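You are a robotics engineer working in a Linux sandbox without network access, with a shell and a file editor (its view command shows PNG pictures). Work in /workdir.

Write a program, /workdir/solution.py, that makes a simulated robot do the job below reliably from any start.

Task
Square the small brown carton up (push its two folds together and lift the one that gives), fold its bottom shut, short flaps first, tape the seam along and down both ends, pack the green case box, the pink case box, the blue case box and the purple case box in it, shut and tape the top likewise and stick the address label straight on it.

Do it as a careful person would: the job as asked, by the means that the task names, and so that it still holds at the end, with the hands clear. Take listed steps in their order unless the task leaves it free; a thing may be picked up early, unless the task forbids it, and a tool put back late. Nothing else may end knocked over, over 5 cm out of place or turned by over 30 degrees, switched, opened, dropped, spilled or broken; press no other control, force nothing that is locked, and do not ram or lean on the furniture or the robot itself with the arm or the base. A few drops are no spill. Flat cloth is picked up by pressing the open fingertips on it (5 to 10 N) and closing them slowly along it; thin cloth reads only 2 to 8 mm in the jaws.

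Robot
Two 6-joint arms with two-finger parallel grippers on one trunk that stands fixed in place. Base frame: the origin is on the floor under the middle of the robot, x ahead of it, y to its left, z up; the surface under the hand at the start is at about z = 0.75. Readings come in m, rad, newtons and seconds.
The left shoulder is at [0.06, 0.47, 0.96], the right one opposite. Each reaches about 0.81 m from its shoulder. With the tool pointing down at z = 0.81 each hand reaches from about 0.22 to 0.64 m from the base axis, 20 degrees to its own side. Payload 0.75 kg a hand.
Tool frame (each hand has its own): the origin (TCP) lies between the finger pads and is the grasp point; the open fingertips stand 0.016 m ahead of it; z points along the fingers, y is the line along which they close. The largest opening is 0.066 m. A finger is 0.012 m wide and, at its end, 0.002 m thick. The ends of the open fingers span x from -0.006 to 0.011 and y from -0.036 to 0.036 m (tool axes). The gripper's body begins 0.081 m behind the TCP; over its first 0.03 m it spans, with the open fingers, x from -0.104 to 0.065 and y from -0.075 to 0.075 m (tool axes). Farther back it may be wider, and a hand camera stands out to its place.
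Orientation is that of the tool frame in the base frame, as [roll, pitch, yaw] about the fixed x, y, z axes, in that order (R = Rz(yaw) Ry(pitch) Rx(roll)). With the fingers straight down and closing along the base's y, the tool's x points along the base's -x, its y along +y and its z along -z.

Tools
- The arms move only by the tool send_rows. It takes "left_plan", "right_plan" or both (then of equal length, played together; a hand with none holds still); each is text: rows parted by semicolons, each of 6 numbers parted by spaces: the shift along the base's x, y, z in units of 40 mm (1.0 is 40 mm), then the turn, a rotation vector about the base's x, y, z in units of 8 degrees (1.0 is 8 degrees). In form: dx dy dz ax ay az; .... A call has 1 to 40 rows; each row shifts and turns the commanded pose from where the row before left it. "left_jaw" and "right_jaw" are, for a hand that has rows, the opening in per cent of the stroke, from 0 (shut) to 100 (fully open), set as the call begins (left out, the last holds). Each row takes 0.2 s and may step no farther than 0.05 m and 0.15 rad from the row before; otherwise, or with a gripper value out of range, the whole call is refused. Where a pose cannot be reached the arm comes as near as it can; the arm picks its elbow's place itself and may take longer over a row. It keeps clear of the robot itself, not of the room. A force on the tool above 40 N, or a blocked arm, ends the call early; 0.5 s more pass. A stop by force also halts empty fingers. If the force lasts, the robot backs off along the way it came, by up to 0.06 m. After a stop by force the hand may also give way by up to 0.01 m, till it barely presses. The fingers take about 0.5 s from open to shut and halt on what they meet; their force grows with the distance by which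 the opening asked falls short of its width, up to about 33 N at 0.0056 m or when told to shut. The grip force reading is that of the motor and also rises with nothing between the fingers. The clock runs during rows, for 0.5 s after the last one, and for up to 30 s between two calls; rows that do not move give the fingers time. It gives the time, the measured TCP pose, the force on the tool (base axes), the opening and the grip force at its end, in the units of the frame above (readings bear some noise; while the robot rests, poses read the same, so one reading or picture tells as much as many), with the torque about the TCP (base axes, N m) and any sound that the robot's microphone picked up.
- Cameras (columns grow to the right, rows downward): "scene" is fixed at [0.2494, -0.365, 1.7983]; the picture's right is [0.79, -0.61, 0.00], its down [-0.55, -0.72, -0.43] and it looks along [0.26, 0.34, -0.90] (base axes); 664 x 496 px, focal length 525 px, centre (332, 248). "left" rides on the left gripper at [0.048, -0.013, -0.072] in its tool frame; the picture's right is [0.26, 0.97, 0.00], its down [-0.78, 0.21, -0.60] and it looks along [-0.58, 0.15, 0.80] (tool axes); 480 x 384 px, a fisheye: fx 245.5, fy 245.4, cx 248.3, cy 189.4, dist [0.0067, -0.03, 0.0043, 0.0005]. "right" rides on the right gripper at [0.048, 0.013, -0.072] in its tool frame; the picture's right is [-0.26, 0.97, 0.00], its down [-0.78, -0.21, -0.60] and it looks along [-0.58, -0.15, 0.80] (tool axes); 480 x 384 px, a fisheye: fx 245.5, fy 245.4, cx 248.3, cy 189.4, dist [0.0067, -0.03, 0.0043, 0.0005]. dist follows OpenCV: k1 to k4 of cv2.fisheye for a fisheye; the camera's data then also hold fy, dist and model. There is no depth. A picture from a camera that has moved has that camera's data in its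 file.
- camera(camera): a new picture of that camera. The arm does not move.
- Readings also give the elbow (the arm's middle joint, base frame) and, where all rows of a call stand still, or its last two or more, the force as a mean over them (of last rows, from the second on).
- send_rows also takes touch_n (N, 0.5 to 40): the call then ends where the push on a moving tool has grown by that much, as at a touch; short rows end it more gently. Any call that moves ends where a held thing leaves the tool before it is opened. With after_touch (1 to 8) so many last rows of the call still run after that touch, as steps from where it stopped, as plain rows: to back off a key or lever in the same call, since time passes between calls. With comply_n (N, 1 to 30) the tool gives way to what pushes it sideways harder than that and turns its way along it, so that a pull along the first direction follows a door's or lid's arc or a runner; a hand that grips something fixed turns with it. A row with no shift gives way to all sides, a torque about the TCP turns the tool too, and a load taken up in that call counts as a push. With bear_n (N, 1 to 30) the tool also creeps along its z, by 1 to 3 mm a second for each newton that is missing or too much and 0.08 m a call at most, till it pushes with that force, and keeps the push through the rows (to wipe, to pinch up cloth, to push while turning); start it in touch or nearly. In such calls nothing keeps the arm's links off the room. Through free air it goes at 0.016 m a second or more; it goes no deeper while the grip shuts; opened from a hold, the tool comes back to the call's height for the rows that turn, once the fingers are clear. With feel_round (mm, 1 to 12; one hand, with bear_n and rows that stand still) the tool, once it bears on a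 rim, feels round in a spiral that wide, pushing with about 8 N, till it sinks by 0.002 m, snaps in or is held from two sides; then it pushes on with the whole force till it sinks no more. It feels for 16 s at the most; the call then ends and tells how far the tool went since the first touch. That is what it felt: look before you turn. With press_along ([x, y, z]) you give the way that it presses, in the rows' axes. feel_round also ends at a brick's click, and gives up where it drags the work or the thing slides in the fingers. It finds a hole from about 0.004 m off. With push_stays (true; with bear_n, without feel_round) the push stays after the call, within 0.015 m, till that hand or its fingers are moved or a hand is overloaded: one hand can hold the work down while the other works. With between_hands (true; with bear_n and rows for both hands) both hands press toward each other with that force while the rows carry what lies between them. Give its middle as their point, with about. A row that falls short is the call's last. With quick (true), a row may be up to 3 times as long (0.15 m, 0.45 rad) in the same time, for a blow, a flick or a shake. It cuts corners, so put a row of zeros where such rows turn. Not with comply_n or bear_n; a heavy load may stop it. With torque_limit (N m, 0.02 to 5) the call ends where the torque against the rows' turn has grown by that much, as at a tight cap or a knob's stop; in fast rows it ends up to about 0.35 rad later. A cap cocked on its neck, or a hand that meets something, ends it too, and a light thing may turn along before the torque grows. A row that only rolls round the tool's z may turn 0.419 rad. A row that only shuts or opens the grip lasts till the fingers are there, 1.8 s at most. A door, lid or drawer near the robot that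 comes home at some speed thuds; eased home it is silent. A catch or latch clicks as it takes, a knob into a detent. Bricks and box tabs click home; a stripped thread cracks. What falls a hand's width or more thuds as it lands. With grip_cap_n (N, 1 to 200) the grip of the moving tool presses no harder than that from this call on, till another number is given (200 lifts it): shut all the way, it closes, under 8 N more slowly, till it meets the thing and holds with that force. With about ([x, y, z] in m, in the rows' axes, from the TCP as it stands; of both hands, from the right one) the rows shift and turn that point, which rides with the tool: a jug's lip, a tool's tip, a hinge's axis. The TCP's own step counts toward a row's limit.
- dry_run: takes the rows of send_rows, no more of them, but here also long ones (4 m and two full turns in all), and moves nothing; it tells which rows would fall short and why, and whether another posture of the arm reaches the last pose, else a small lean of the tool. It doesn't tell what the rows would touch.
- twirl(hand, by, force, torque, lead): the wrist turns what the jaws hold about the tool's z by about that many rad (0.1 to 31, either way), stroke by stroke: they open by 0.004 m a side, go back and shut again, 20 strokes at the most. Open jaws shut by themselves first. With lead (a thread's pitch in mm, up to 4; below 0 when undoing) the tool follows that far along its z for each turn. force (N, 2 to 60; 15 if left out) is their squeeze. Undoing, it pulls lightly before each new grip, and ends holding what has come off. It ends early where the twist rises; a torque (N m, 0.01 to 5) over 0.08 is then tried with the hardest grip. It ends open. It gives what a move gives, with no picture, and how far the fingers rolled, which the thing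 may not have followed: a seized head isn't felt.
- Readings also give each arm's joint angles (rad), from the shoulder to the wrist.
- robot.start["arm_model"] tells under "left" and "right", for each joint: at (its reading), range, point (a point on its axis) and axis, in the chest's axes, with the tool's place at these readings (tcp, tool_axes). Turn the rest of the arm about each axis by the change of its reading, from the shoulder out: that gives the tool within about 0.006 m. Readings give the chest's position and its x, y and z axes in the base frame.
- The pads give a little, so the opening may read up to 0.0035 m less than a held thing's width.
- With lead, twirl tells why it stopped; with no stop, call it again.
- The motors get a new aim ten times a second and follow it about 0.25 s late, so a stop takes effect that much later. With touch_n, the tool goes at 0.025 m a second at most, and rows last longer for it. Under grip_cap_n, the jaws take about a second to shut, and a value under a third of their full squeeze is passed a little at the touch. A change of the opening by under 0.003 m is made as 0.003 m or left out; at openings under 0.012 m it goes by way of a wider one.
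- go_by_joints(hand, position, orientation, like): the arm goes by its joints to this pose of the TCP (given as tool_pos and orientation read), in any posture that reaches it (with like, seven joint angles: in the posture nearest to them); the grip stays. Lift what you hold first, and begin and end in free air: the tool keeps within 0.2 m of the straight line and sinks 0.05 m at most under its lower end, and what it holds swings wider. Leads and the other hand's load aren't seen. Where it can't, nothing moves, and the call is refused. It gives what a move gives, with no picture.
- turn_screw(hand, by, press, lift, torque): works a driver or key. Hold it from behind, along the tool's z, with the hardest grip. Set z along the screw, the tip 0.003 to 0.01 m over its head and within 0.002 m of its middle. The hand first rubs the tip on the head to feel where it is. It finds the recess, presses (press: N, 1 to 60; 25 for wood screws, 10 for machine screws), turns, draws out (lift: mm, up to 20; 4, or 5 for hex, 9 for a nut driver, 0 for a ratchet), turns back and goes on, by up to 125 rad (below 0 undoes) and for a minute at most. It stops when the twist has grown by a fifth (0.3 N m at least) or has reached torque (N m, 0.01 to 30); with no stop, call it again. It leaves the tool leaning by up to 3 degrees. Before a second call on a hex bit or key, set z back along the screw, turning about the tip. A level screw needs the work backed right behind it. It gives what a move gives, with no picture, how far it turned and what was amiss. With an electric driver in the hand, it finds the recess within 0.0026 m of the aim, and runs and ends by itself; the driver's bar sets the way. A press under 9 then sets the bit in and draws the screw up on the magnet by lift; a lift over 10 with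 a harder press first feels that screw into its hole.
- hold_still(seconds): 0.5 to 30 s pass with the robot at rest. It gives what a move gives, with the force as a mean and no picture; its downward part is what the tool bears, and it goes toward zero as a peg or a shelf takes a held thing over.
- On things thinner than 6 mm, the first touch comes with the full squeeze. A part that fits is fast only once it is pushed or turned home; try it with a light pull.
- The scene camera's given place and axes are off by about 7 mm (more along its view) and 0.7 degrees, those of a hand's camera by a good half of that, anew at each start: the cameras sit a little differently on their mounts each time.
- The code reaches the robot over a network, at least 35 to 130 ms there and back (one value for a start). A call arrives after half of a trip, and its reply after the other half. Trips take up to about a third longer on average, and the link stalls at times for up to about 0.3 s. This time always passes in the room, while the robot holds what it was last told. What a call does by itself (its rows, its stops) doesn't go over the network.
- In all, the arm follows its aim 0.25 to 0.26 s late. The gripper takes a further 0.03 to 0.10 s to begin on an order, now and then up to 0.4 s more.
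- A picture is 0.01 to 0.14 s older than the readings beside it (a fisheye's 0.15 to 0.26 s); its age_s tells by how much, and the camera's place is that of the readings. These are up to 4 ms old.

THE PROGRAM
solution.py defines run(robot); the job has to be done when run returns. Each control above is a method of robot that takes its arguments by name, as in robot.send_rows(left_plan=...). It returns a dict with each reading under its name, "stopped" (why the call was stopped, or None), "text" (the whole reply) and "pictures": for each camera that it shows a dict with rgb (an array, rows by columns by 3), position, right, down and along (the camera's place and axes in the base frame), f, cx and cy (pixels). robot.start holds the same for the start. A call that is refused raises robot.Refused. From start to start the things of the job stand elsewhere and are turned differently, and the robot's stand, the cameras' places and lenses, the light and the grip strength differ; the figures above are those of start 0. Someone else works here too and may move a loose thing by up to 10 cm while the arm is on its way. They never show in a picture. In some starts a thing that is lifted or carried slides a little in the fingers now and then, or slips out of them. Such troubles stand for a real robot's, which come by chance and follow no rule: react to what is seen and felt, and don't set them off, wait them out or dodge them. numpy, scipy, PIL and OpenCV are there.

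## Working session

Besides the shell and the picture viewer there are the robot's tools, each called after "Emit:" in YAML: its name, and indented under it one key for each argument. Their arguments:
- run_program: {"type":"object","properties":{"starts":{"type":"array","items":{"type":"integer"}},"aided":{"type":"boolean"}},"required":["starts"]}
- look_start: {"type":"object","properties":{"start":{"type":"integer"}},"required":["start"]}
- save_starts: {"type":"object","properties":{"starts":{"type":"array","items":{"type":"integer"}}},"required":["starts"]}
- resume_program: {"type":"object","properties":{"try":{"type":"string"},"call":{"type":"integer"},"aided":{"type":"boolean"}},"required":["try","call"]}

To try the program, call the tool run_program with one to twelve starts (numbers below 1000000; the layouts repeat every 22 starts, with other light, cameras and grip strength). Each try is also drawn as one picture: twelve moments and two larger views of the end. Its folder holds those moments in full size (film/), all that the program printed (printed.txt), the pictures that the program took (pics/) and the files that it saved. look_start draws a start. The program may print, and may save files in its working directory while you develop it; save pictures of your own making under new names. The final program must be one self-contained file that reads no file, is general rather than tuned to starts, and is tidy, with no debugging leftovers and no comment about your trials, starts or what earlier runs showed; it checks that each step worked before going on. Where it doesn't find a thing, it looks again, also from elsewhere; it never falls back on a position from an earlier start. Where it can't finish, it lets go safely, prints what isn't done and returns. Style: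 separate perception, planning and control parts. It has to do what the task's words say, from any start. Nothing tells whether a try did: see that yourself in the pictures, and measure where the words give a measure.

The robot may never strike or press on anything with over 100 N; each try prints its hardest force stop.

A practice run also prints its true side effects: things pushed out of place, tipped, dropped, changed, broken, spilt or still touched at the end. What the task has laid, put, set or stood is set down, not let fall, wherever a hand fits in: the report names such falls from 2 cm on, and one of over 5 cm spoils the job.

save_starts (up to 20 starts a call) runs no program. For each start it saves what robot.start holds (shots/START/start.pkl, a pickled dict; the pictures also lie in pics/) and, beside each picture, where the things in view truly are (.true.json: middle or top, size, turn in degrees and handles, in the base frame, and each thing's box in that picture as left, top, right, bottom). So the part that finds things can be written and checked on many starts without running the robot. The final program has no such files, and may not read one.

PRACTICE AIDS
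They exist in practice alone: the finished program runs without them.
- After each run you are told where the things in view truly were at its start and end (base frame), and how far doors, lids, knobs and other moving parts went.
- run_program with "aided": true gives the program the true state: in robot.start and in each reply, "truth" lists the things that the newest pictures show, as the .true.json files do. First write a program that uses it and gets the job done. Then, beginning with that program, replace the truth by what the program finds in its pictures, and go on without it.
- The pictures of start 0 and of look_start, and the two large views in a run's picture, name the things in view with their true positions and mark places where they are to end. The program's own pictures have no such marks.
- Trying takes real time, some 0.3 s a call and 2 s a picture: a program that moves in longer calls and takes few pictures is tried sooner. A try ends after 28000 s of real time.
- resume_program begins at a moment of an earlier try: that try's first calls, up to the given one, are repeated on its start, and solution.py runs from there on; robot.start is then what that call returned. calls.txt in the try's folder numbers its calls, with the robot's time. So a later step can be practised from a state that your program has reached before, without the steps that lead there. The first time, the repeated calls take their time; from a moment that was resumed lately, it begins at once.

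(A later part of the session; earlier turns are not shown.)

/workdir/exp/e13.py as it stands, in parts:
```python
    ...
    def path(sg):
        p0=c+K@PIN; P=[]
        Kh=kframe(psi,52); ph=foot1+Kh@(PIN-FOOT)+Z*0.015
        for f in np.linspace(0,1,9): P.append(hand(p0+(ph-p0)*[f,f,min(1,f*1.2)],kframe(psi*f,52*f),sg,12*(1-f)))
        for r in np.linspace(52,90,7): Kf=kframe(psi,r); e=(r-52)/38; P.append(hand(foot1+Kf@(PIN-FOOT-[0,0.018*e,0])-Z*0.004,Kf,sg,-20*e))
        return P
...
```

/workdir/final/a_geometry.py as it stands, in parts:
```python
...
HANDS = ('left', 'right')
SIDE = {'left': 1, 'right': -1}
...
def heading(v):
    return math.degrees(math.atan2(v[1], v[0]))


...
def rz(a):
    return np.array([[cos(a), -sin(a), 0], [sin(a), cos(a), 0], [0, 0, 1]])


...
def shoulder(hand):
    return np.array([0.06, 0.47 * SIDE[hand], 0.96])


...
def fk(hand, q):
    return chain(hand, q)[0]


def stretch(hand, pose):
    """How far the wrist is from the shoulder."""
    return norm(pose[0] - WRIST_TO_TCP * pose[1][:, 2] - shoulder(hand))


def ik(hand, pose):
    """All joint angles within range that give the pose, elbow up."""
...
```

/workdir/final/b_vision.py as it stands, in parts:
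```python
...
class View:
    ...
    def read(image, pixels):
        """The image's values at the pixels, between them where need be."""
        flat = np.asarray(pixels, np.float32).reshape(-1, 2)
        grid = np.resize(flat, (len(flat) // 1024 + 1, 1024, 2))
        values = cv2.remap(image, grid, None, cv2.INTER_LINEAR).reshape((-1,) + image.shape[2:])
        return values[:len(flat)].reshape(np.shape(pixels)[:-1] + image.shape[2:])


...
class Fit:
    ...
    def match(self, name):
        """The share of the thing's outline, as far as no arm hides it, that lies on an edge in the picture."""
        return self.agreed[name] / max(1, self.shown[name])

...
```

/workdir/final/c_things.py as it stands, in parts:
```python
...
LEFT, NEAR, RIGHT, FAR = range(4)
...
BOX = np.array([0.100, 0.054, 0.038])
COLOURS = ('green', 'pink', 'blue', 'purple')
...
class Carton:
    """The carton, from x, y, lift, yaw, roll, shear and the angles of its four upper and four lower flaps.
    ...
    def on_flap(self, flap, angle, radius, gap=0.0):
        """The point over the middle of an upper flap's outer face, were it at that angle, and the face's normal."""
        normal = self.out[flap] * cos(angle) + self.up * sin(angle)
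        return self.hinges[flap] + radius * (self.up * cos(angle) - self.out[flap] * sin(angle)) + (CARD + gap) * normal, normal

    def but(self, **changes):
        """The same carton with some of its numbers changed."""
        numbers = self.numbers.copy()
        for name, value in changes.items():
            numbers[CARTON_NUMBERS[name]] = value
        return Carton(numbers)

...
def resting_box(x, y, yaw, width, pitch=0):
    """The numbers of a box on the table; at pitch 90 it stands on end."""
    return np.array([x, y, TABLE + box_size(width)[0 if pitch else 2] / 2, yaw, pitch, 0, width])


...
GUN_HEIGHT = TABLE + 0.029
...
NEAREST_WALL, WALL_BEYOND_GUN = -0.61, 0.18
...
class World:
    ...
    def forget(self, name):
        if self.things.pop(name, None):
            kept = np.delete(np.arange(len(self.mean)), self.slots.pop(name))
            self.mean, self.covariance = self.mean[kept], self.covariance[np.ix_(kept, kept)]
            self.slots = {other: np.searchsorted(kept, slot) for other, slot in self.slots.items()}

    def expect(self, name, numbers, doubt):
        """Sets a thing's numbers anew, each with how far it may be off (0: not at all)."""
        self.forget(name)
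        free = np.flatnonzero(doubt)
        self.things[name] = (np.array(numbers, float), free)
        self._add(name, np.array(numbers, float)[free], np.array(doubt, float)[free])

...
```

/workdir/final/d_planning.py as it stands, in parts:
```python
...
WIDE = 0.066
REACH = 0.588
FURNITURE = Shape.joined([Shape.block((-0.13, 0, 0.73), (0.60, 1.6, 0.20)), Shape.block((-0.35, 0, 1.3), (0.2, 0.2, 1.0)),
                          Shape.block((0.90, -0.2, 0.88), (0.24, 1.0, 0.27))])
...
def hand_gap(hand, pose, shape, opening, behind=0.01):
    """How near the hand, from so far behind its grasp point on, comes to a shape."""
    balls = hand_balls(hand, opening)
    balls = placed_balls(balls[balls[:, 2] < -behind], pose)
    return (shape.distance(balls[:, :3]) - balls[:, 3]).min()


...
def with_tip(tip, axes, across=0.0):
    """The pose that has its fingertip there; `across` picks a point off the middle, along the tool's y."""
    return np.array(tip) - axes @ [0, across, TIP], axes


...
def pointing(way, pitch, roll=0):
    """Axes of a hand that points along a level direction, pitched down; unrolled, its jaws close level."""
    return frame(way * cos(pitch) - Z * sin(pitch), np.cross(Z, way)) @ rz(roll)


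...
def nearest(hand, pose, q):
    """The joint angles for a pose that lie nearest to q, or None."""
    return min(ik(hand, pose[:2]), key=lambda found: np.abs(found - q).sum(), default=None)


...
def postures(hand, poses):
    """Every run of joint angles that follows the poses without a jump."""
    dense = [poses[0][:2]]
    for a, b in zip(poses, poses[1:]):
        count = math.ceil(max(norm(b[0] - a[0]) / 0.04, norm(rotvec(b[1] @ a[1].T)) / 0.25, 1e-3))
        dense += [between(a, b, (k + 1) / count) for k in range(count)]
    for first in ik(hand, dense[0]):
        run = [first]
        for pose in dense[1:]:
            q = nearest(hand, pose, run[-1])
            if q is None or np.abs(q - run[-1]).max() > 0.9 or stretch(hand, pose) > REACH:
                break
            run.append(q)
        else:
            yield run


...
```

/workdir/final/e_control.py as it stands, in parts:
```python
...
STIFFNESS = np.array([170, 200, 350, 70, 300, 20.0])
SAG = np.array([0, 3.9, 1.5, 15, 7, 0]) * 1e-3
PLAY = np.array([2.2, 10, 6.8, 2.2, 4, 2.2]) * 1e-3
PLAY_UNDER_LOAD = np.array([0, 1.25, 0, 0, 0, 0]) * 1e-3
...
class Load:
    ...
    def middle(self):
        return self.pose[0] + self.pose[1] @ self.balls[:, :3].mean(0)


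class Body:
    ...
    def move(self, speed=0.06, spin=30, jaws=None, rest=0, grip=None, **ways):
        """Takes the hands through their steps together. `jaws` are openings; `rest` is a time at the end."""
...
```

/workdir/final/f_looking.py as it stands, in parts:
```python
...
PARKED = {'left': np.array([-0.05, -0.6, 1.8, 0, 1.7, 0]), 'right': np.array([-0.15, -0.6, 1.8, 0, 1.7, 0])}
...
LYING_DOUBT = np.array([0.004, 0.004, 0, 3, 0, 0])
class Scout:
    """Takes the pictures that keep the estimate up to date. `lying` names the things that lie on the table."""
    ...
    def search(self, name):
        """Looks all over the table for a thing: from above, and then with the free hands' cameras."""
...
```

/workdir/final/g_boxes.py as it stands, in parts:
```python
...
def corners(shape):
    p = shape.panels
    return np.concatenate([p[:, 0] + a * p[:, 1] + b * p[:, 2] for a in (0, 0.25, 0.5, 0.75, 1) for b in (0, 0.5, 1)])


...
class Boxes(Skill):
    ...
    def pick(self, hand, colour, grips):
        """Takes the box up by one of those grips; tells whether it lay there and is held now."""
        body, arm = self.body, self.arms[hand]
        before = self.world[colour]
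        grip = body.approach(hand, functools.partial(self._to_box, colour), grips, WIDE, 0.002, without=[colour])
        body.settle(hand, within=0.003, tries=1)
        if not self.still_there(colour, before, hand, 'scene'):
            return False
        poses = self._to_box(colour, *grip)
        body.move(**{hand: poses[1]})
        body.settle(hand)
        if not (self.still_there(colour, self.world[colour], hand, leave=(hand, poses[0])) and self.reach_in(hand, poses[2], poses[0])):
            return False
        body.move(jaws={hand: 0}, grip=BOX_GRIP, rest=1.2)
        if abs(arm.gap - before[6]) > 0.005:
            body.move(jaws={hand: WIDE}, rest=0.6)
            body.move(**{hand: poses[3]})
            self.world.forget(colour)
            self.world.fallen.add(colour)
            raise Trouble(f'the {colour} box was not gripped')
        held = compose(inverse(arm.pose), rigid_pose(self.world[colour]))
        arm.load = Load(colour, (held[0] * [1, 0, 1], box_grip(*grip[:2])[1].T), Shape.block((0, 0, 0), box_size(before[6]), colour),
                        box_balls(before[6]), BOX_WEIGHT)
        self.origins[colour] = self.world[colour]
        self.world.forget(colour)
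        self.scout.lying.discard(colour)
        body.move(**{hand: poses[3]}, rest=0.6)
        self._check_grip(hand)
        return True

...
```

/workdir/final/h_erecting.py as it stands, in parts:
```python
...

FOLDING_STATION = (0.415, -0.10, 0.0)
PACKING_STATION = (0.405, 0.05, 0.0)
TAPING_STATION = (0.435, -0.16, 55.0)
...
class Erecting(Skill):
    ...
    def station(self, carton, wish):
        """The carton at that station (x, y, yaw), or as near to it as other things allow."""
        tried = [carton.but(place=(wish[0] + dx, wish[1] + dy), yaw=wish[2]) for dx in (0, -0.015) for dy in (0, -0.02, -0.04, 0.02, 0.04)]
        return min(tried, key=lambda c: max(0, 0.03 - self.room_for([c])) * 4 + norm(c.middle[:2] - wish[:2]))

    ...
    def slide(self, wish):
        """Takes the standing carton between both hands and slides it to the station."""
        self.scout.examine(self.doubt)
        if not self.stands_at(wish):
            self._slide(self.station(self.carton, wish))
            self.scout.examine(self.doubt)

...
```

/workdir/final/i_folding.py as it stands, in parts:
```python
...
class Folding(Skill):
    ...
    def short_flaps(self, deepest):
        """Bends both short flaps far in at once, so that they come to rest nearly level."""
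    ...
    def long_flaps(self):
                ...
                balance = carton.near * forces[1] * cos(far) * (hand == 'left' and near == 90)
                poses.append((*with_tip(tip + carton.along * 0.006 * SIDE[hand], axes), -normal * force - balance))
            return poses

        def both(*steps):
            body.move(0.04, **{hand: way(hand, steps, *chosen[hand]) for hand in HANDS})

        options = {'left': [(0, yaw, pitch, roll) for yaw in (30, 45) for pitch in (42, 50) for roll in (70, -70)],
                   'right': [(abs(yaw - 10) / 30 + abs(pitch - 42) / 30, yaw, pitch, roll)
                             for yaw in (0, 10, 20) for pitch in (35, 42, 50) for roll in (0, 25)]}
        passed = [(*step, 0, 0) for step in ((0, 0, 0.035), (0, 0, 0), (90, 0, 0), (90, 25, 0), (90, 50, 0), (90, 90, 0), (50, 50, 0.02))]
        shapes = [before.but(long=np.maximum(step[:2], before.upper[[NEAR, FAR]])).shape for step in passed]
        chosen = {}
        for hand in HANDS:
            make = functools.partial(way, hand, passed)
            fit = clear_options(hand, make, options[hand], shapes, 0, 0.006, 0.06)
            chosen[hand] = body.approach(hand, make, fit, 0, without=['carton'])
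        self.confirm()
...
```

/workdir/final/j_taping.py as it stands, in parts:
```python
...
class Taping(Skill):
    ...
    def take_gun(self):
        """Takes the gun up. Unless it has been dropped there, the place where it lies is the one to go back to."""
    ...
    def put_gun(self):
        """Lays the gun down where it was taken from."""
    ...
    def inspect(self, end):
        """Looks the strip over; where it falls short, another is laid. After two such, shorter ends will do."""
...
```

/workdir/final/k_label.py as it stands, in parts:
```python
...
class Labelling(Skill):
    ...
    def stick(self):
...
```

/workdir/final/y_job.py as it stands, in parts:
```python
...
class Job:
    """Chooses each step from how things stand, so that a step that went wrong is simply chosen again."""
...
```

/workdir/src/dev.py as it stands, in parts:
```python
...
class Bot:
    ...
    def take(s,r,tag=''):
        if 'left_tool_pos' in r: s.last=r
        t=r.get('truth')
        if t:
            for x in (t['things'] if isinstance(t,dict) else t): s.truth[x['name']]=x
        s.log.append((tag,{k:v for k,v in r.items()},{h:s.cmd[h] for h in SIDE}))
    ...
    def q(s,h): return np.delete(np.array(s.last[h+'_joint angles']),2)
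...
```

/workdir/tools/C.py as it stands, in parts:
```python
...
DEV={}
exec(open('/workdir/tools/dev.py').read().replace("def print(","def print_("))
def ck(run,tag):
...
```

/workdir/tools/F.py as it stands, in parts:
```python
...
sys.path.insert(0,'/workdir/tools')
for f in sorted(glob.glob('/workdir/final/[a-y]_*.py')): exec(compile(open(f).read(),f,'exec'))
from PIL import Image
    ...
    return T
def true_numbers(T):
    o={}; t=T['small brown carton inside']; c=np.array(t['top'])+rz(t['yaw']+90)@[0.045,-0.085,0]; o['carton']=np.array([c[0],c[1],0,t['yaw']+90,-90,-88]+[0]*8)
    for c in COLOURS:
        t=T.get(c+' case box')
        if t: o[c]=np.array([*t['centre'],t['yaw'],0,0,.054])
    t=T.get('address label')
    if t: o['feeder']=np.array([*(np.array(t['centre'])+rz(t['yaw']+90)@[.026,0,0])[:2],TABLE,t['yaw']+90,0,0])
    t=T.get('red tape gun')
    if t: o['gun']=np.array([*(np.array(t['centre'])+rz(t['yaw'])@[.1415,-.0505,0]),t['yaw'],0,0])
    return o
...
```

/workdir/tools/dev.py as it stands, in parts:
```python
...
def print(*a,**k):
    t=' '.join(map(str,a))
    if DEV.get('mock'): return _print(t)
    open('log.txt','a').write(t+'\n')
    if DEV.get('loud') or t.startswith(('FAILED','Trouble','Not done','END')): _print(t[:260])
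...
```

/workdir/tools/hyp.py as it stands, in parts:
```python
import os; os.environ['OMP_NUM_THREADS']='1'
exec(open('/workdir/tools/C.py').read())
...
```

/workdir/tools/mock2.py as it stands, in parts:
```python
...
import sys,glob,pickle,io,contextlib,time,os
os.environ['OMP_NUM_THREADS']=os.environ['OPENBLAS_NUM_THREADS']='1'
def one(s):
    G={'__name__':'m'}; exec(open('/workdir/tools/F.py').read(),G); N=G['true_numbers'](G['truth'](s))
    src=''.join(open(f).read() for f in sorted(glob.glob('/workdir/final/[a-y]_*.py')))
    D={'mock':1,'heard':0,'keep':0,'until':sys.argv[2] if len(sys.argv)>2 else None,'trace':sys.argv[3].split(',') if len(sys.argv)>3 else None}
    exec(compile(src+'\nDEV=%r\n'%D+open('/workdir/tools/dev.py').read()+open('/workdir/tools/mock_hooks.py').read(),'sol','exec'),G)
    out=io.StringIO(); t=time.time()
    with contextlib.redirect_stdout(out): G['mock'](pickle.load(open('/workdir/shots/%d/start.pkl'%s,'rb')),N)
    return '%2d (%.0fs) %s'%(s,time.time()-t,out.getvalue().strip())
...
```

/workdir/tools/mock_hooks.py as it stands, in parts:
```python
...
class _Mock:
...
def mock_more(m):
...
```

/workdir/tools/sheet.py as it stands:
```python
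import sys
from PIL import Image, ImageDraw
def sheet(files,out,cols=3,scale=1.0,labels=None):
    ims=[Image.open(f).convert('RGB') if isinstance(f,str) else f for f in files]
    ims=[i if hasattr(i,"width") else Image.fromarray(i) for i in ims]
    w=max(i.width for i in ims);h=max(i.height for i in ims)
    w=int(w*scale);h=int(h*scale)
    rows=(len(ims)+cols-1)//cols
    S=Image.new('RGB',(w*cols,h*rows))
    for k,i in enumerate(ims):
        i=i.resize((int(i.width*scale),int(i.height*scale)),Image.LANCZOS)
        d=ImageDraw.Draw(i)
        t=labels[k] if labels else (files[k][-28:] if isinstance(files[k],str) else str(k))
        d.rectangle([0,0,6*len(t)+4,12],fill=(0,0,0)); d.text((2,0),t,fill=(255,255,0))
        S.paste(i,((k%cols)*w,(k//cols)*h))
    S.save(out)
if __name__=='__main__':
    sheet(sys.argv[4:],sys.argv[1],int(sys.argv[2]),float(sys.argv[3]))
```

View /workdir/runs/109_start59/film.png

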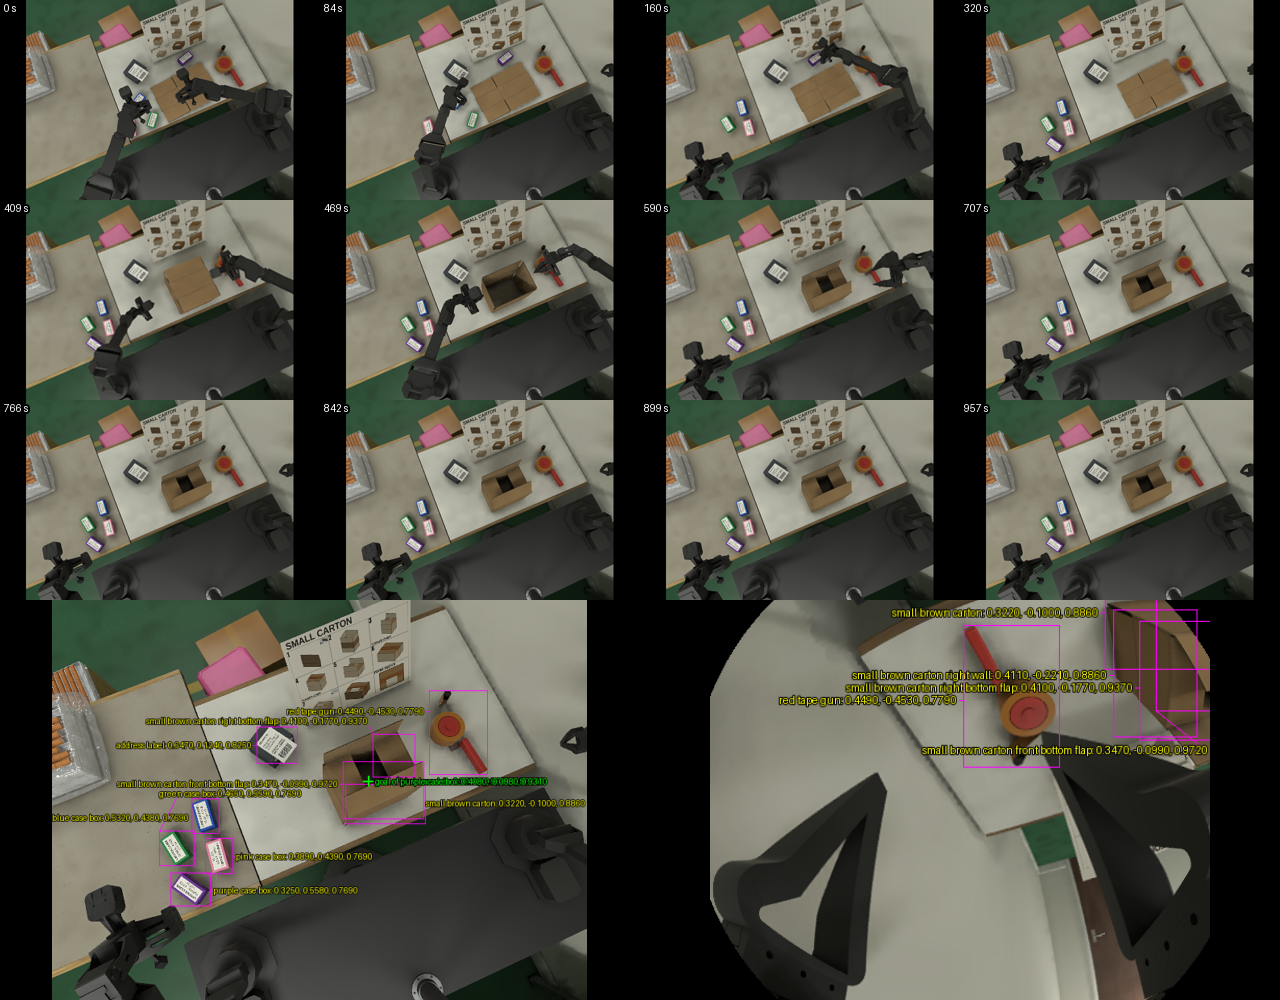

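```bash
cd /workdir; cat > /tmp/t59.py <<'E'
exec(open('/workdir/tools/F.py').read())
def test(c,hand='right',opts=None,verbose=0):
    flaps={'left':NEAR,'right':FAR}
    def way(hand, steps, yaw, pitch, roll):
        poses, carton = [], c
        for near, far, gap, *forces in steps:
            angle, force = (near, forces[0]) if hand == 'left' else (far, forces[1])
            tip, normal = carton.on_flap(flaps[hand], max(angle, carton.upper[flaps[hand]]), 0.055, 0.002 + gap)
            axes = pointing(rz(yaw) @ carton.along * -SIDE[hand], pitch, roll)
            poses.append((*with_tip(tip + carton.along * 0.006 * SIDE[hand], axes), 0))
        return poses
    passed = [(*step, 0, 0) for step in ((0, 0, 0.035), (0, 0, 0), (90, 0, 0), (90, 25, 0), (90, 50, 0), (90, 90, 0), (50, 50, 0.02))]
    shapes = [c.but(long=np.maximum(step[:2], c.upper[[NEAR, FAR]])).shape for step in passed]
    o=[]
    for yaw,pitch,roll in opts:
        P=way(hand,passed,yaw,pitch,roll); g=min(hand_gap(hand,p[:2],s,0,.06) for p,s in zip(P,shapes)); g0=min(hand_gap(hand,p[:2],s,0,.02) for p,s in zip(P,shapes)); st=max(stretch(hand,p) for p in P); runs=list(postures(hand,P))
        o.append((yaw,pitch,roll,round(g*1e3),round(g0*1e3),round(st*1e3),len(runs),round(min([min(abs(q[4]) for q in r) for r in runs] or [0]),2)))
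    return o
if __name__=='__main__':
  opts=[(y,p,r) for y in (-10,0,10,20) for p in (28,35,42,50) for r in (-25,0,25,50)]
  for end in (0,90):
    c=Carton([.410,-.099,0,1,0,0,87,36,87,-1]+[end]*4)
    print(end); 
    for r in test(c,opts=opts): print(r,end=' ')
    print()
E
python3 /tmp/t59.py
```

```text
0
(-10, 28, -25, -20, -20, 498, 2, np.float64(0.8)) (-10, 28, 0, -14, -14, 498, 2, np.float64(0.8)) (-10, 28, 25, -16, -16, 498, 2, np.float64(0.8)) (-10, 28, 50, -15, -16, 498, 2, np.float64(0.8)) (-10, 35, -25, -20, -20, 512, 2, np.float64(0.75)) (-10, 35, 0, -14, -14, 512, 2, np.float64(0.75)) (-10, 35, 25, -11, -16, 512, 2, np.float64(0.75)) (-10, 35, 50, -14, -14, 512, 2, np.float64(0.75)) (-10, 42, -25, -14, -14, 527, 2, np.float64(0.75)) (-10, 42, 0, -13, -13, 527, 2, np.float64(0.75)) (-10, 42, 25, -8, -12, 527, 2, np.float64(0.75)) (-10, 42, 50, -7, -8, 527, 2, np.float64(0.75)) (-10, 50, -25, -5, -7, 545, 2, np.float64(0.8)) (-10, 50, 0, -3, -6, 545, 2, np.float64(0.8)) (-10, 50, 25, 3, -11, 545, 2, np.float64(0.8)) (-10, 50, 50, 3, -8, 545, 2, np.float64(0.8)) (0, 28, -25, -13, -13, 527, 2, np.float64(0.98)) (0, 28, 0, -20, -20, 527, 2, np.float64(0.98)) (0, 28, 25, -14, -14, 527, 2, np.float64(0.98)) (0, 28, 50, -15, -15, 527, 2, np.float64(0.98)) (0, 35, -25, -9, -12, 538, 2, np.float64(0.94)) (0, 35, 0, -20, -20, 538, 2, np.float64(0.94)) (0, 35, 25, -14, -14, 538, 2, np.float64(0.94)) (0, 35, 50, -9, -12, 538, 2, np.float64(0.94)) (0, 42, -25, -9, -11, 550, 2, np.float64(0.93)) (0, 42, 0, -14, -14, 550, 2, np.float64(0.93)) (0, 42, 25, -10, -10, 550, 2, np.float64(0.93)) (0, 42, 50, 1, -11, 550, 2, np.float64(0.93)) (0, 50, -25, -2, -11, 565, 2, np.float64(0.96)) (0, 50, 0, -3, -5, 565, 2, np.float64(0.96)) (0, 50, 25, 2, -3, 565, 2, np.float64(0.96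)) (0, 50, 50, 13, -9, 565, 2, np.float64(0.96)) (10, 28, -25, -16, -16, 559, 2, np.float64(1.16)) (10, 28, 0, -12, -14, 559, 2, np.float64(1.16)) (10, 28, 25, -19, -19, 559, 2, np.float64(1.16)) (10, 28, 50, -13, -13, 559, 2, np.float64(1.16)) (10, 35, -25, -11, -11, 566, 2, np.float64(1.12)) (10, 35, 0, -11, -15, 566, 2, np.float64(1.12)) (10, 35, 25, -18, -18, 566, 2, np.float64(1.12)) (10, 35, 50, -6, -9, 566, 2, np.float64(1.12)) (10, 42, -25, -4, -8, 575, 2, np.float64(1.1)) (10, 42, 0, -11, -11, 575, 2, np.float64(1.1)) (10, 42, 25, -8, -10, 575, 2, np.float64(1.1)) (10, 42, 50, 3, -6, 575, 2, np.float64(1.1)) (10, 50, -25, 8, -6, 587, 2, np.float64(1.11)) (10, 50, 0, -3, -10, 587, 2, np.float64(1.11)) (10, 50, 25, 4, -6, 587, 2, np.float64(1.11)) (10, 50, 50, 13, -2, 587, 2, np.float64(1.11)) (20, 28, -25, -13, -13, 591, 2, np.float64(1.34)) (20, 28, 0, -12, -12, 591, 2, np.float64(1.34)) (20, 28, 25, -11, -11, 591, 2, np.float64(1.34)) (20, 28, 50, -16, -16, 591, 2, np.float64(1.34)) (20, 35, -25, -12, -12, 596, 2, np.float64(1.3)) (20, 35, 0, 1, -4, 596, 2, np.float64(1.3)) (20, 35, 25, -12, -12, 596, 2, np.float64(1.3)) (20, 35, 50, -9, -9, 596, 2, np.float64(1.3)) (20, 42, -25, -2, -5, 602, 2, np.float64(1.28)) (20, 42, 0, 7, -3, 602, 2, np.float64(1.28)) (20, 42, 25, -9, -9, 602, 2, np.float64(1.28)) (20, 42, 50, 2, -7, 602, 2, np.float64(1.28)) (20, 50, -25, 10, -1, 609, 0, 0) (20, 50, 0, 9, -5, 609, 0, 0) (20, 50, 25, 2, -6, 609, 0, 0) (20, 50, 50, 14, -3, 609, 0, 0) 
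90
(-10, 28, -25, -20, -20, 483, 2, np.float64(0.81)) (-10, 28, 0, -14, -14, 483, 2, np.float64(0.81)) (-10, 28, 25, -16, -16, 483, 2, np.float64(0.81)) (-10, 28, 50, -15, -16, 483, 2, np.float64(0.81)) (-10, 35, -25, -20, -20, 493, 2, np.float64(0.71)) (-10, 35, 0, -14, -14, 493, 2, np.float64(0.71)) (-10, 35, 25, -11, -16, 493, 2, np.float64(0.71)) (-10, 35, 50, -14, -14, 493, 2, np.float64(0.71)) (-10, 42, -25, -14, -14, 505, 2, np.float64(0.65)) (-10, 42, 0, -13, -13, 505, 2, np.float64(0.65)) (-10, 42, 25, -8, -12, 505, 2, np.float64(0.65)) (-10, 42, 50, -7, -8, 505, 2, np.float64(0.65)) (-10, 50, -25, -5, -7, 522, 2, np.float64(0.65)) (-10, 50, 0, -3, -6, 522, 2, np.float64(0.65)) (-10, 50, 25, 3, -11, 522, 2, np.float64(0.65)) (-10, 50, 50, 3, -8, 522, 2, np.float64(0.65)) (0, 28, -25, -13, -13, 513, 2, np.float64(0.95)) (0, 28, 0, -20, -20, 513, 2, np.float64(0.95)) (0, 28, 25, -14, -14, 513, 2, np.float64(0.95)) (0, 28, 50, -15, -15, 513, 2, np.float64(0.95)) (0, 35, -25, -9, -12, 520, 2, np.float64(0.87)) (0, 35, 0, -20, -20, 520, 2, np.float64(0.87)) (0, 35, 25, -14, -14, 520, 2, np.float64(0.87)) (0, 35, 50, -9, -12, 520, 2, np.float64(0.87)) (0, 42, -25, -9, -11, 530, 2, np.float64(0.82)) (0, 42, 0, -14, -14, 530, 2, np.float64(0.82)) (0, 42, 25, -10, -10, 530, 2, np.float64(0.82)) (0, 42, 50, 1, -11, 530, 2, np.float64(0.82)) (0, 50, -25, -2, -11, 542, 2, np.float64(0.8)) (0, 50, 0, -3, -5, 542, 2, np.float64(0.8)) (0, 50, 25, 2, -3, 542, 2, np.float64(0.8)) (0, 50, 50, 13, -9, 542, 2, np.float64(0.8)) (10, 28, -25, -16, -16, 545, 2, np.float64(1.1)) (10, 28, 0, -12, -14, 545, 2, np.float64(1.1)) (10, 28, 25, -19, -19, 545, 2, np.float64(1.1)) (10, 28, 50, -13, -13, 545, 2, np.float64(1.1)) (10, 35, -25, -11, -11, 550, 2, np.float64(1.03)) (10, 35, 0, -11,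 -15, 550, 2, np.float64(1.03)) (10, 35, 25, -18, -18, 550, 2, np.float64(1.03)) (10, 35, 50, -6, -9, 550, 2, np.float64(1.03)) (10, 42, -25, -4, -8, 556, 2, np.float64(0.99)) (10, 42, 0, -11, -11, 556, 2, np.float64(0.99)) (10, 42, 25, -8, -10, 556, 2, np.float64(0.99)) (10, 42, 50, 3, -6, 556, 2, np.float64(0.99)) (10, 50, -25, 8, -6, 564, 2, np.float64(0.96)) (10, 50, 0, -3, -10, 564, 2, np.float64(0.96)) (10, 50, 25, 4, -6, 564, 2, np.float64(0.96)) (10, 50, 50, 13, -2, 564, 2, np.float64(0.96)) (20, 28, -25, -13, -13, 578, 2, np.float64(1.26)) (20, 28, 0, -12, -12, 578, 2, np.float64(1.26)) (20, 28, 25, -11, -11, 578, 2, np.float64(1.26)) (20, 28, 50, -16, -16, 578, 2, np.float64(1.26)) (20, 35, -25, -12, -12, 580, 2, np.float64(1.2)) (20, 35, 0, 1, -4, 580, 2, np.float64(1.2)) (20, 35, 25, -12, -12, 580, 2, np.float64(1.2)) (20, 35, 50, -9, -9, 580, 2, np.float64(1.2)) (20, 42, -25, -2, -5, 583, 2, np.float64(1.15)) (20, 42, 0, 7, -3, 583, 2, np.float64(1.15)) (20, 42, 25, -9, -9, 583, 2, np.float64(1.15)) (20, 42, 50, 2, -7, 583, 2, np.float64(1.15)) (20, 50, -25, 10, -1, 588, 2, np.float64(1.12)) (20, 50, 0, 9, -5, 588, 2, np.float64(1.12)) (20, 50, 25, 2, -6, 588, 2, np.float64(1.12)) (20, 50, 50, 14, -3, 588, 2, np.float64(1.12)) 
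```

```bash
cd /workdir; awk '$2>480 && $2<800 {printf "%s:%s:%s ", $1,$2,substr($4,1,1)}' runs/109_start56/calls.txt; ls runs/109_start56/film
```

```text
241:481.0:s 242:481.0:c 243:484.2:s 244:485.2:s 245:485.2:c 246:491.5:s 247:494.3:s 248:494.3:c 249:500.2:s 250:501.8:s 251:503.0:s 252:505.8:s 253:507.3:s 254:512.1:s 255:512.1:c 256:518.2:s 257:519.2:s 258:519.2:c 259:522.4:s 260:523.3:s 261:523.4:c 262:528.5:s 263:531.3:s 264:531.3:c 265:537.0:s 266:538.6:s 267:539.8:s 268:542.5:s 269:544.1:s 270:548.9:s 271:548.9:c 272:555.6:s 273:556.6:s 274:556.6:c 275:559.8:s 276:560.8:s 277:560.8:c 278:567.1:s 279:569.9:s 280:569.9:c 281:575.9:s 282:577.5:s 283:578.6:s 284:581.4:s 285:583.0:s 286:587.7:s 287:587.8:c 288:593.2:s 289:594.2:s 290:594.2:c 291:597.4:s 292:598.4:s 293:598.4:c 294:604.5:s 295:607.2:s 296:607.3:c 297:613.2:s 298:614.8:s 299:616.0:s 300:618.9:s 301:620.5:s 302:625.3:s 303:625.3:c 304:631.7:s 305:632.7:s 306:632.7:c 307:635.9:s 308:636.9:s 309:636.9:c 310:642.3:s 311:645.1:s 312:645.1:c 313:650.8:s 314:652.4:s 315:653.5:s 316:656.3:s 317:657.8:s 318:662.6:s 319:662.6:c 320:668.9:s 321:669.8:s 322:669.8:c 323:673.0:s 324:674.0:s 325:674.0:c 326:679.6:s 327:682.4:s 328:682.5:c 329:688.5:s 330:690.0:s 331:691.3:s 332:694.1:s 333:695.6:s 334:700.4:s 335:700.5:c 336:706.7:s 337:707.6:s 338:707.7:c 339:710.8:s 340:711.8:s 341:711.8:c 342:717.2:s 343:720.0:s 344:720.0:c 345:726.0:s 346:731.0:s 347:731.0:c 348:732.6:s 349:733.4:s 350:734.2:s 351:735.1:s 352:738.3:s 353:742.7:s 354:755.2:h 355:758.0:s 356:763.4:s 357:767.6:s 358:767.6:c 359:771.6:s 360:772.6:s 361:772.6:c 362:775.7:s 363:776.7:s 364:776.7:c 365:778.2:c 366:779.5:s 367:780.4:s 368:780.5:c 369:781.4:s 370:782.3:s 371:782.4:c 372:785.9:s 373:787.4:g 374:789.7:s 375:792.9:s 376:794.3:g 377:796.0:s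 378:796.1:c 379:797.3:s 380:798.2:s 381:798.9:s 00_0s.png
01_314s.png
02_720s.png
03_1020s.png
04_1169s.png
05_1252s.png
06_1336s.png
07_1493s.png
08_1573s.png
09_1692s.png
10_1742s.png
11_1789s.png
```

```bash
cd /workdir; nproc; grep -h " est " runs/10[015]_start*/log.txt | head -3; python3 - <<'E'
import glob,re,collections,numpy as np
D=collections.defaultdict(list)
for f in glob.glob('/workdir/runs/10[015]_start*/log.txt')+glob.glob('/workdir/runs/09[46]_start*/log.txt'):
    last=None
    for l in open(f):
        m=re.search(r'est \[\s*(\S+)\s+(\S+)\s+(\S+)\s*\] yaw (\S+) roll (\S+) sh (\S+) up \[(.*)\]',l)
        if m: last=[float(x) for x in m.groups()[:6]]+[float(x) for x in m[7].split()]
        m=re.match(r'== (\S+?)\d* #',l)
        if m and last: D[m[1]].append(last); last=None
np.set_printoptions(precision=0,suppress=True,linewidth=200)
for k,v in D.items():
    v=np.array(v)[:,[0,1,3,5,6,7,8,9]]
    if not k.startswith('clear'): print('%-22s%3d'%(k,len(v)),v.min(0),np.median(v,0),v.max(0))
E
```

```text
2
    est [ 482 -173  756] yaw -0.5 roll -90 sh -88.0 up [0 0 0 0]
    est [ 482 -173  756] yaw -0.4 roll -90 sh -88.0 up [0 0 0 0]
    est [ 483 -174  756] yaw -0.4 roll -90 sh -88.0 up [0 0 0 0]
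survey                 26 [ 405. -362.  -17.  -88.    0.    0.    0.    0.] [ 438. -142.   -1.  -88.    0.    0.    0.    0.] [493. -73.  18. -88.   0.   0.   0.   0.]
flat                   29 [ 391. -252.  -17.  -88.    0.   -2.    0.    0.] [ 427. -155.   -3.  -88.    0.    0.    0.    0.] [433. -98.  13. -87.   1.   0.   1.   1.]
square                 25 [ 376. -180.  -16.  -36.   -1.   -3.   -1.   -1.] [ 423. -141.   -2.    2.    0.    0.    0.    0.] [ 436. -117.   14.    7.    1.    0.    1.    1.]
stand                  24 [ 381. -117.   -2.   -3.    0.   -2.   -1.   -2.] [411. -98.   0.  -1.   1.   0.   0.   0.] [419. -95.  11.   7.   1.   2.   1.   1.]
bottom_short           23 [ 400. -106.   -0.   -2.   82.   -1.   83.   -3.] [411. -97.   1.  -1.  83.   1.  83.  -1.] [419. -94.   2.   1.  84.   2.  84.   1.]
bottom_fork            23 [ 398. -106.   -1.   -2.   85.   32.   86.   -3.] [413. -97.  -0.   0.  87.  36.  87.  -1.] [420. -94.   5.   2.  88.  39.  88.   1.]
bottom_long            23 [ 398. -106.   -2.   -2.   88.   51.   88.   52.] [412. -98.  -1.   0.  88.  52.  88.  52.] [420. -94.   2.   2.  89.  53.  88.  54.]
slide_to_bottom_tape   19 [ 428. -160.   54.   -2.   87.   51.   88.   52.] [ 432. -158.   55.   -2.   88.   52.   88.   53.] [ 438. -153.   58.   -2.   89.   52.   89.   53.]
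gun                    41 [ 428. -162.   53.   -3.   87.   51.   88.   52.] [ 432. -158.   55.   -2.   88.   52.   88.   53.] [ 438. -153.   58.    2.   90.   90.   91.   90.]
bottom_tape            25 [ 428. -160.   54.   -3.   90.   89.   90.   89.] [ 433. -158.   55.   -2.   90.   90.   90.   90.] [ 438. -153.   58.   -2.   90.   91.   90.   91.]
gun_back               41 [ 428. -162.   53.   -3.   88.   81.   89.   86.] [ 432. -159.   55.   -2.   90.   90.   90.   90.] [ 438. -155.   58.    2.   90.   92.   91.   92.]
bottom_inspect         24 [ 429. -161.   54.   -3.   89.   80.   87.   88.] [ 433. -158.   56.   -2.   90.   90.   90.   89.] [ 438. -154.   58.   -2.   91.   92.   90.   92.]
slide_to_flip          23 [390.  45.  -0.  -3.  89.  78.  87.  88.] [404.  47.   1.  -2.  90.  90.  90.  89.] [406.  51.   2.  -2.  91.  92.  90.  92.]
flip                   23 [385.  48.  -1.   1.  -1.  -2.   0.  -4.] [398.  51.   1.   2.   1.   1.   0.   0.] [408.  56.   3.   3.   2.   2.   2.   5.]
green                  24 [386.  49.  -1.   1.  -1.  -2.   0.  -4.] [398.  51.   1.   2.   1.   1.   0.   0.] [408.  56.   3.   3.   3.   2.   2.   6.]
pink                   31 [385.  49.  -1.   1.  -1.  -2.   0.  -4.] [396.  51.   0.   2.   1.   0.   0.   0.] [412.  56.   3.   3.   3.   2.   2.   6.]
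blue                   23 [387.  45.  -1.   1.  -1.  -2.  -1.  -4.] [403.  49.   1.   2.   1.   1.   0.   0.] [419.  53.   4.   3.   3.   2.   2.   6.]
purple                 23 [387.  45.  -1.   1.  -1.  -2.  -1.  -4.] [402.  49.   1.   2.   1.   1.   0.   0.] [410.  54.   4.   3.   3.   2.   4.   4.]
slide_to_top_short     22 [ 412. -101.   -1.    2.   -1.   -1.   -1.   -2.] [418. -98.  -0.   2.   1.   1.   0.   0.] [420. -94.   1.   3.   2.   3.   1.   1.]
top_short              22 [ 412. -101.   -1.    1.   73.   -2.   76.   -2.] [418. -97.  -0.   2.  76.   0.  77.   0.] [419. -92.   1.   3.  78.   2.  78.   1.]
top_fork               22 [ 412. -101.   -1.    2.   85.   34.   88.   -2.] [417. -98.  -0.   2.  86.  36.  88.  -0.] [422. -93.   1.   3.  86.  38.  88.   1.]
top_long               22 [ 411. -109.   -1.    2.   88.   52.   88.   52.] [ 418. -101.    0.    2.   88.   52.   88.   53.] [424. -96.   1.   3.  89.  53.  89.  55.]
slide_to_top_tape      18 [ 430. -162.   53.    2.   88.   51.   88.   53.] [ 432. -158.   54.    2.   88.   52.   89.   54.] [ 435. -155.   56.    2.   89.   53.   90.   55.]
top_tape               31 [ 431. -162.   53.    2.   90.   89.   90.   89.] [ 432. -159.   54.    2.   90.   90.   90.   90.] [ 436. -154.   56.    2.   90.   91.   90.   91.]
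top_inspect            23 [ 430. -162.   52.    2.   88.   87.   90.   86.] [ 432. -159.   54.    2.   90.   89.   90.   90.] [ 435. -156.   56.    2.   95.   91.   91.   92.]
peel                   22 [ 430. -163.   52.    2.   88.   87.   90.   86.] [ 432. -159.   54.    2.   90.   89.   90.   90.] [ 436. -156.   56.    2.   95.   91.   91.   92.]
label                  22 [ 430. -163.   52.    2.   88.   87.   90.   86.] [ 432. -159.   54.    2.   90.   89.   90.   90.] [ 436. -156.   56.    2.   95.   91.   91.   92.]
label_inspect          18 [ 429. -163.   52.    2.   88.   87.   90.   86.] [ 432. -159.   54.    2.   90.   89.   90.   90.] [ 434. -154.   56.    3.   90.   91.   91.   92.]
recover                42 [ 392. -200.  -10.  -88.    0.   -2.   -1.   -1.] [ 430. -141.   -1.  -87.    0.    0.    0.    0.] [493.  52.  55.   3.  95.  91.  91.  90.]
slide_to_purple         1 [402.  48.   1.   3.   3.  -1.   4.   4.] [402.  48.   1.   3.   3.  -1.   4.   4.] [402.  48.   1.   3.   3.  -1.   4.   4.]
fetch                  16 [ 391. -226.   -8.  -88.    0.    0.    0.    0.] [ 418. -148.   -1.  -88.    0.    0.    0.    0.] [431. -98.   1. -88.   0.   0.   0.   0.]
slide_to_bottom_gun     4 [ 431. -158.   55.   -3.   88.   51.   88.   52.] [ 433. -158.   56.   -2.   88.   52.   88.   52.] [ 434. -153.   56.   -2.   89.   53.   88.   53.]
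bottom_gun              4 [ 431. -159.   55.   -3.   88.   51.   88.   52.] [ 433. -158.   56.   -2.   88.   52.   88.   52.] [ 434. -153.   56.   -2.   89.   53.   88.   53.]
bottom_back             4 [ 431. -160.   54.   -3.   90.   90.   90.   89.] [ 434. -158.   56.   -2.   90.   90.   90.   90.] [ 435. -153.   56.   -2.   90.   90.   90.   91.]
slide_to_top_gun        4 [ 432. -160.   53.    2.   89.   51.   88.   53.] [ 434. -157.   54.    2.   89.   52.   89.   54.] [ 436. -156.   54.    2.   89.   52.   89.   54.]
top_gun                 4 [ 432. -160.   53.    2.   89.   51.   88.   53.] [ 434. -157.   54.    2.   89.   52.   89.   54.] [ 436. -156.   54.    2.   89.   52.   89.   54.]
top_back                4 [ 432. -161.   53.    2.   90.   89.   90.   90.] [ 434. -158.   54.    2.   90.   90.   90.   90.] [ 436. -157.   54.    2.   90.   90.   90.   90.]
slide_to_bottom_long    1 [417. -98.  -1.  -2.  89.  32.  84.  -3.] [417. -98.  -1.  -2.  89.  32.  84.  -3.] [417. -98.  -1.  -2.  89.  32.  84.  -3.]
```

```bash
cd /workdir; cat > tools/margin.py <<'E'
"""margin.py steps(a,b) n [code]: runs steps in the mock with the carton anywhere within its station's tolerance"""
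import sys,glob,pickle,io,contextlib,time,os,collections
os.environ['OMP_NUM_THREADS']=os.environ['OPENBLAS_NUM_THREADS']='1'
HOOK='''
def trial(start,N,name,seed):
    SAG[:]=0; PLAY[:]=0; PLAY_UNDER_LOAD[:]=0; STIFFNESS[:]=1e9; m=_Mock(start); rng=np.random.default_rng(seed)
    if 'gun' not in N: c=Carton(N['carton']); N['gun']=np.array([.62,corners(c.shape)[:,1].min()-.165,GUN_HEIGHT,5,0,0])
    Scout.look=lambda self,camera,sought=None:dict.fromkeys(self.world.things,True); mock_more(m)
    for h in HANDS: m.q[h]=PARKED[h].copy(); m.cmd[h]=fk(h,PARKED[h]); start[h+'_joint angles']=np.insert(PARKED[h],2,0)
    job=m.job=Job(m); w=job.world; job.scout.surveyed=True; job.body.adrift=set()
    for n in ('gun','feeder'): w.expect(n,N[n],np.ones(6))
    w.wall=w['gun'][1]-WALL_BEYOND_GUN
    end,step=name.split('_'); top=end=='top'
    job.scout.lying={'carton','gun','feeder'}
    if not top or step=='pack':
        for c,(x,y) in zip(COLOURS,((.33,.44),(.47,.44),(.4,.56),(.54,.56))):
            w.expect(c,resting_box(x,y,heading([x,y,0]-shoulder('left'))+rng.uniform(-15,15),.054),np.ones(7)); job.scout.lying.add(c)
    up={'short':(0,0,0,0),'fork':(80,0,80,0),'long':(87,36,87,0),'tape':(88,53,88,53),'pack':(0,0,0,0),'toT':(88,53,88,53),'toF':(0,0,0,0)}.get(step,(90,)*4)
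    wish={'short':FOLDING_STATION,'fork':FOLDING_STATION,'long':FOLDING_STATION,'toT':FOLDING_STATION,'toF':PACKING_STATION,'pack':PACKING_STATION,'flip':PACKING_STATION}.get(step,TAPING_STATION)
    c=Carton([0,0,0,0,0,rng.uniform(-3,3),*(np.array(up)+rng.uniform(-3,3,4)*(np.array(up)<85))]+[90*top]*4); c=job.erecting.station(c,wish)
    d=rz(rng.uniform(0,360))@X*.014*rng.random()**.5; dy=rng.uniform(-5,5); c=c.but(place=(c.middle+d)[:2],yaw=c.yaw+dy); w.expect('carton',c.numbers,np.ones(14))
    def tape():
        job.taping.take_gun(); job.taping.tape(end); job.taping.put_gun(); job.taping.inspect(end)
    def pack():
        for c in COLOURS: job.boxes.pack(c); assert c in job.boxes.packed,c
    f={'short':lambda:job.folding.short_flaps(124 if top else 137),'fork':job.folding.bend_near_flap,'long':job.folding.long_flaps,'tape':tape,'pack':pack,
       'flip':job.erecting.turn_over,'label':lambda:(job.labelling.take(),job.labelling.stick()),'toT':lambda:job.erecting.slide(TAPING_STATION),
       'toP':lambda:job.erecting.slide(PACKING_STATION),'toF':lambda:job.erecting.slide(FOLDING_STATION)}[step]
    where='(%.0f %.0f %.0f)'%(*c.middle[:2]*1e3,c.yaw)
    try: f()
    except (Trouble,AssertionError) as e: return where,'%r %s'%(e,[t.name for t in _tb.extract_tb(e.__traceback__)][-3:]),m.worst
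    return where,None,m.worst
'''
def one(a):
    name,seed=a; s=seed%22
    G={'__name__':'m'}; exec(open('/workdir/tools/F.py').read(),G); N=G['true_numbers'](G['truth'](s))
    src=''.join(open(f).read() for f in sorted(glob.glob('/workdir/final/[a-y]_*.py')))
    dev=open('/workdir/tools/dev.py').read()
    exec(compile(src+'\nDEV={"mock":1}\n'+(sys.argv[3] if len(sys.argv)>3 else '')+'\nimport traceback as _tb\n_print=print\n'+open('/workdir/tools/mock_hooks.py').read()+HOOK,'sol','exec'),G)
    return s,*G['trial'](pickle.load(open('/workdir/shots/%d/start.pkl'%s,'rb')),N,name,seed)
if __name__=='__main__':
    from multiprocessing import Pool
    with Pool(2) as P:
        for name in sys.argv[1].split(','):
            t=time.time(); R=P.map(one,[(name,k) for k in range(int(sys.argv[2]))]); W={}
            for r in R:
                for k,v in r[3].items(): k=k.split(':')[0]+' '+k.split(' ',1)[1]; W[k]=min(W.get(k,9),v)
            F=collections.defaultdict(list)
            for r in R:
                if r[2]: F[r[2][:110]].append('%d%s'%r[:2])
            print('%s: %d of %d fail (%.0fs);'%(name,sum(map(len,F.values())),len(R),time.time()-t),'; '.join('%s %.1f'%(k,v*1e3) for k,v in W.items()))
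            for k,v in F.items(): print('    ',k,' '.join(v[:8]))
E
python3 tools/margin.py bottom_short,bottom_fork,bottom_long,top_short,top_fork,top_long,bottom_toT,top_toT,bottom_toP,top_toF,bottom_flip 44
```

```text
bottom_short: 0 of 44 fail (15s); 
bottom_fork: 0 of 44 fail (16s); 
bottom_long: 18 of 44 fail (17s); long_flaps r reach -4.7
     NoRoom('the right hand has no room for the next move') ['long_flaps', 'approach', 'choose'] 1(427 -98 0) 3(422 -94 0) 6(417 -98 4) 10(427 -103 -2) 13(422 -101 3) 15(427 -102 3) 16(417 -106 2) 17(422 -99 1)
top_short: 0 of 44 fail (14s); 
top_fork: 0 of 44 fail (12s); 
top_long: 5 of 44 fail (14s); long_flaps r reach -5.4
     NoRoom('the right hand has no room for the next move') ['long_flaps', 'approach', 'choose'] 9(426 -107 4) 10(423 -91 3) 16(428 -98 4) 0(428 -101 3) 13(424 -100 4)
bottom_toT: 0 of 44 fail (59s); _carry r q5 0.0
top_toT: 0 of 44 fail (58s); 
bottom_toP: 0 of 44 fail (56s); 
top_toF: 0 of 44 fail (13s); 
bottom_flip: 0 of 44 fail (56s); 
```

```bash
cd /workdir; timeout 570 python3 tools/margin.py bottom_tape,top_tape,top_label,top_pack 44
```

```text
bottom_tape: 0 of 44 fail (42s); _roll r reach 0.8; _lift_left l reach 8.3; park l reach 10.1; park r reach -4.1; look_from r reach -3.8; take_gun r q5 0.1
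top_tape: 0 of 44 fail (22s); look_from r reach -3.9; park r reach -1.8; take_gun r q5 0.1
top_label: 0 of 44 fail (19s); take l feeder -20.0; _hover l q5 0.1; stick l q5 0.1; stick r reach 9.3; _hover l reach 9.3; stick l reach 10.9
top_pack: 0 of 44 fail (40s); pick l reach 9.6; pack l reach 5.5; _lower_inside l reach 5.5
```

```bash
cd /workdir; python3 - <<'E'
import sys; sys.path.insert(0,'tools'); from ed import *
sub('h',"FOLDING_STATION = (0.415, -0.10, 0.0)","FOLDING_STATION = (0.408, -0.11, -4.0)")
sub('i',"""                   'right': [(abs(yaw - 10) / 30 + abs(pitch - 42) / 30, yaw, pitch, roll)
                             for yaw in (0, 10, 20) for pitch in (35, 42, 50) for roll in (0, 25)]}""",
"""                   'right': [(0, 20, 42, 0), (0.3, 20, 46, 0), (1.5, 10, 50, 50), (2.5, 0, 50, 50)]}""")
sub('i',"((0, 0, 0.035), (0, 0, 0), (90, 0, 0)","((0, 0, 0.03), (0, 0, 0), (90, 0, 0)")
sub('d',"""    for first in ik(hand, dense[0]):
        run = [first]
        for pose in dense[1:]:
            q = nearest(hand, pose, run[-1])
            if q is None or np.abs(q - run[-1]).max() > 0.9 or stretch(hand, pose) > REACH:
""","""    for first in ik(hand, dense[0]) if max(stretch(hand, pose) for pose in dense) <= REACH else ():
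        run = [first]
        for pose in dense[1:]:
            q = nearest(hand, pose, run[-1])
            if q is None or np.abs(q - run[-1]).max() > 0.9:
""")
E
timeout 570 python3 tools/margin.py bottom_short,bottom_fork,bottom_long,top_short,top_fork,top_long,bottom_toT,top_toT,top_toF,bottom_tape,top_tape,top_label,top_pack 44
```

```text
bottom_short: 0 of 44 fail (19s); 
bottom_fork: 0 of 44 fail (17s); 
bottom_long: 0 of 44 fail (22s); long_flaps r reach 14.0
top_short: 0 of 44 fail (14s); 
top_fork: 0 of 44 fail (12s); 
top_long: 0 of 44 fail (16s); 
bottom_toT: 0 of 44 fail (65s); _carry r q5 0.1
top_toT: 0 of 44 fail (62s); 
top_toF: 0 of 44 fail (20s); 
bottom_tape: 0 of 44 fail (48s); _roll r reach 0.8; _lift_left l reach 8.3; park l reach 10.1; park r reach -4.1; take_gun r q5 0.1; look_from r reach 12.3
top_tape: 0 of 44 fail (27s); look_from r reach 12.1; take_gun r q5 0.1; park r reach 12.6
top_label: 2 of 44 fail (22s); take l feeder -20.0; _hover l q5 0.1; stick l q5 0.1; _hover l reach 12.3; stick l reach 13.9
     NoRoom('the right hand has no room for the next move') ['stick', 'approach', 'choose'] 16(448 -158 59)
     NoRoom('the left hand has no room for the next move') ['_hover', 'approach', 'choose'] 12(438 -173 59)
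top_pack: 11 of 44 fail (50s); pick l reach 14.4; _lower_inside l reach 12.6; pack l reach 12.6
     NoRoom('the left hand finds no way into the carton') ['trial', 'pack', 'pack'] 0(417 45 -5) 1(417 52 0) 5(416 50 -3) 10(417 47 -2) 15(417 48 3) 19(417 43 -1) 2(410 39 -1) 5(413 47 -3)
```

```bash
cd /workdir; python3 - <<'E'
import sys; sys.path.insert(0,'tools'); from ed import *
sub('d',"""    for first in ik(hand, dense[0]) if max(stretch(hand, pose) for pose in dense) <= REACH else ():
        run = [first]
""","""    if stretch(hand, dense[0]) > FREE_REACH or any(stretch(hand, pose) > REACH for pose in dense[1:]):
        return
    for first in ik(hand, dense[0]):
        run = [first]
""")
sub('d',"REACH = 0.588\n","# How far the wrist may be from the shoulder: at work, and where a run of poses begins.\nREACH, FREE_REACH = 0.588, 0.596\n")
sub('g',"""        if abs(arm.gap - before[6]) > 0.005:
            body.move(jaws={hand: WIDE}, rest=0.6)
            body.move(**{hand: poses[3]})
            self.world.forget(colour)
""","""        if abs(arm.gap - before[6]) > 0.005:
            widths = [width for width in BOX[1:] if abs(arm.gap - width) <= 0.005]
            body.move(jaws={hand: WIDE}, rest=0.6)
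            body.move(**{hand: poses[3]})
            if widths:
                # From afar a box on its broad side and one on its narrow side can look alike; the jaws tell.
                self.world.expect(colour, resting_box(*self.world[colour][[0, 1, 3]], widths[0], before[4]), 2 * LYING_DOUBT)
                return False
            self.world.forget(colour)
""")
E
timeout 570 python3 tools/margin.py bottom_long,top_label,top_pack 66;  timeout 570 python3 tools/margin.py top_pack,bottom_flip,bottom_toP,top_toF 30 "PACKING_STATION=(0.40,0.06,0.0)"
```

```text
bottom_long: 0 of 66 fail (40s); long_flaps r reach 5.6
top_label: 0 of 66 fail (35s); take l feeder -20.0; _hover l q5 0.1; stick l q5 0.1; stick r reach 7.9; _hover l reach 9.3; stick l reach 10.9
top_pack: 0 of 66 fail (83s); pick l reach 9.6; pack l reach 5.5; _lower_inside l reach 5.5
top_pack: 0 of 30 fail (36s); pack l reach 12.2; _lower_inside l reach 12.2; pick l reach 12.7
bottom_flip: 0 of 30 fail (42s); 
bottom_toP: 0 of 30 fail (49s); 
top_toF: 0 of 30 fail (14s); 
```

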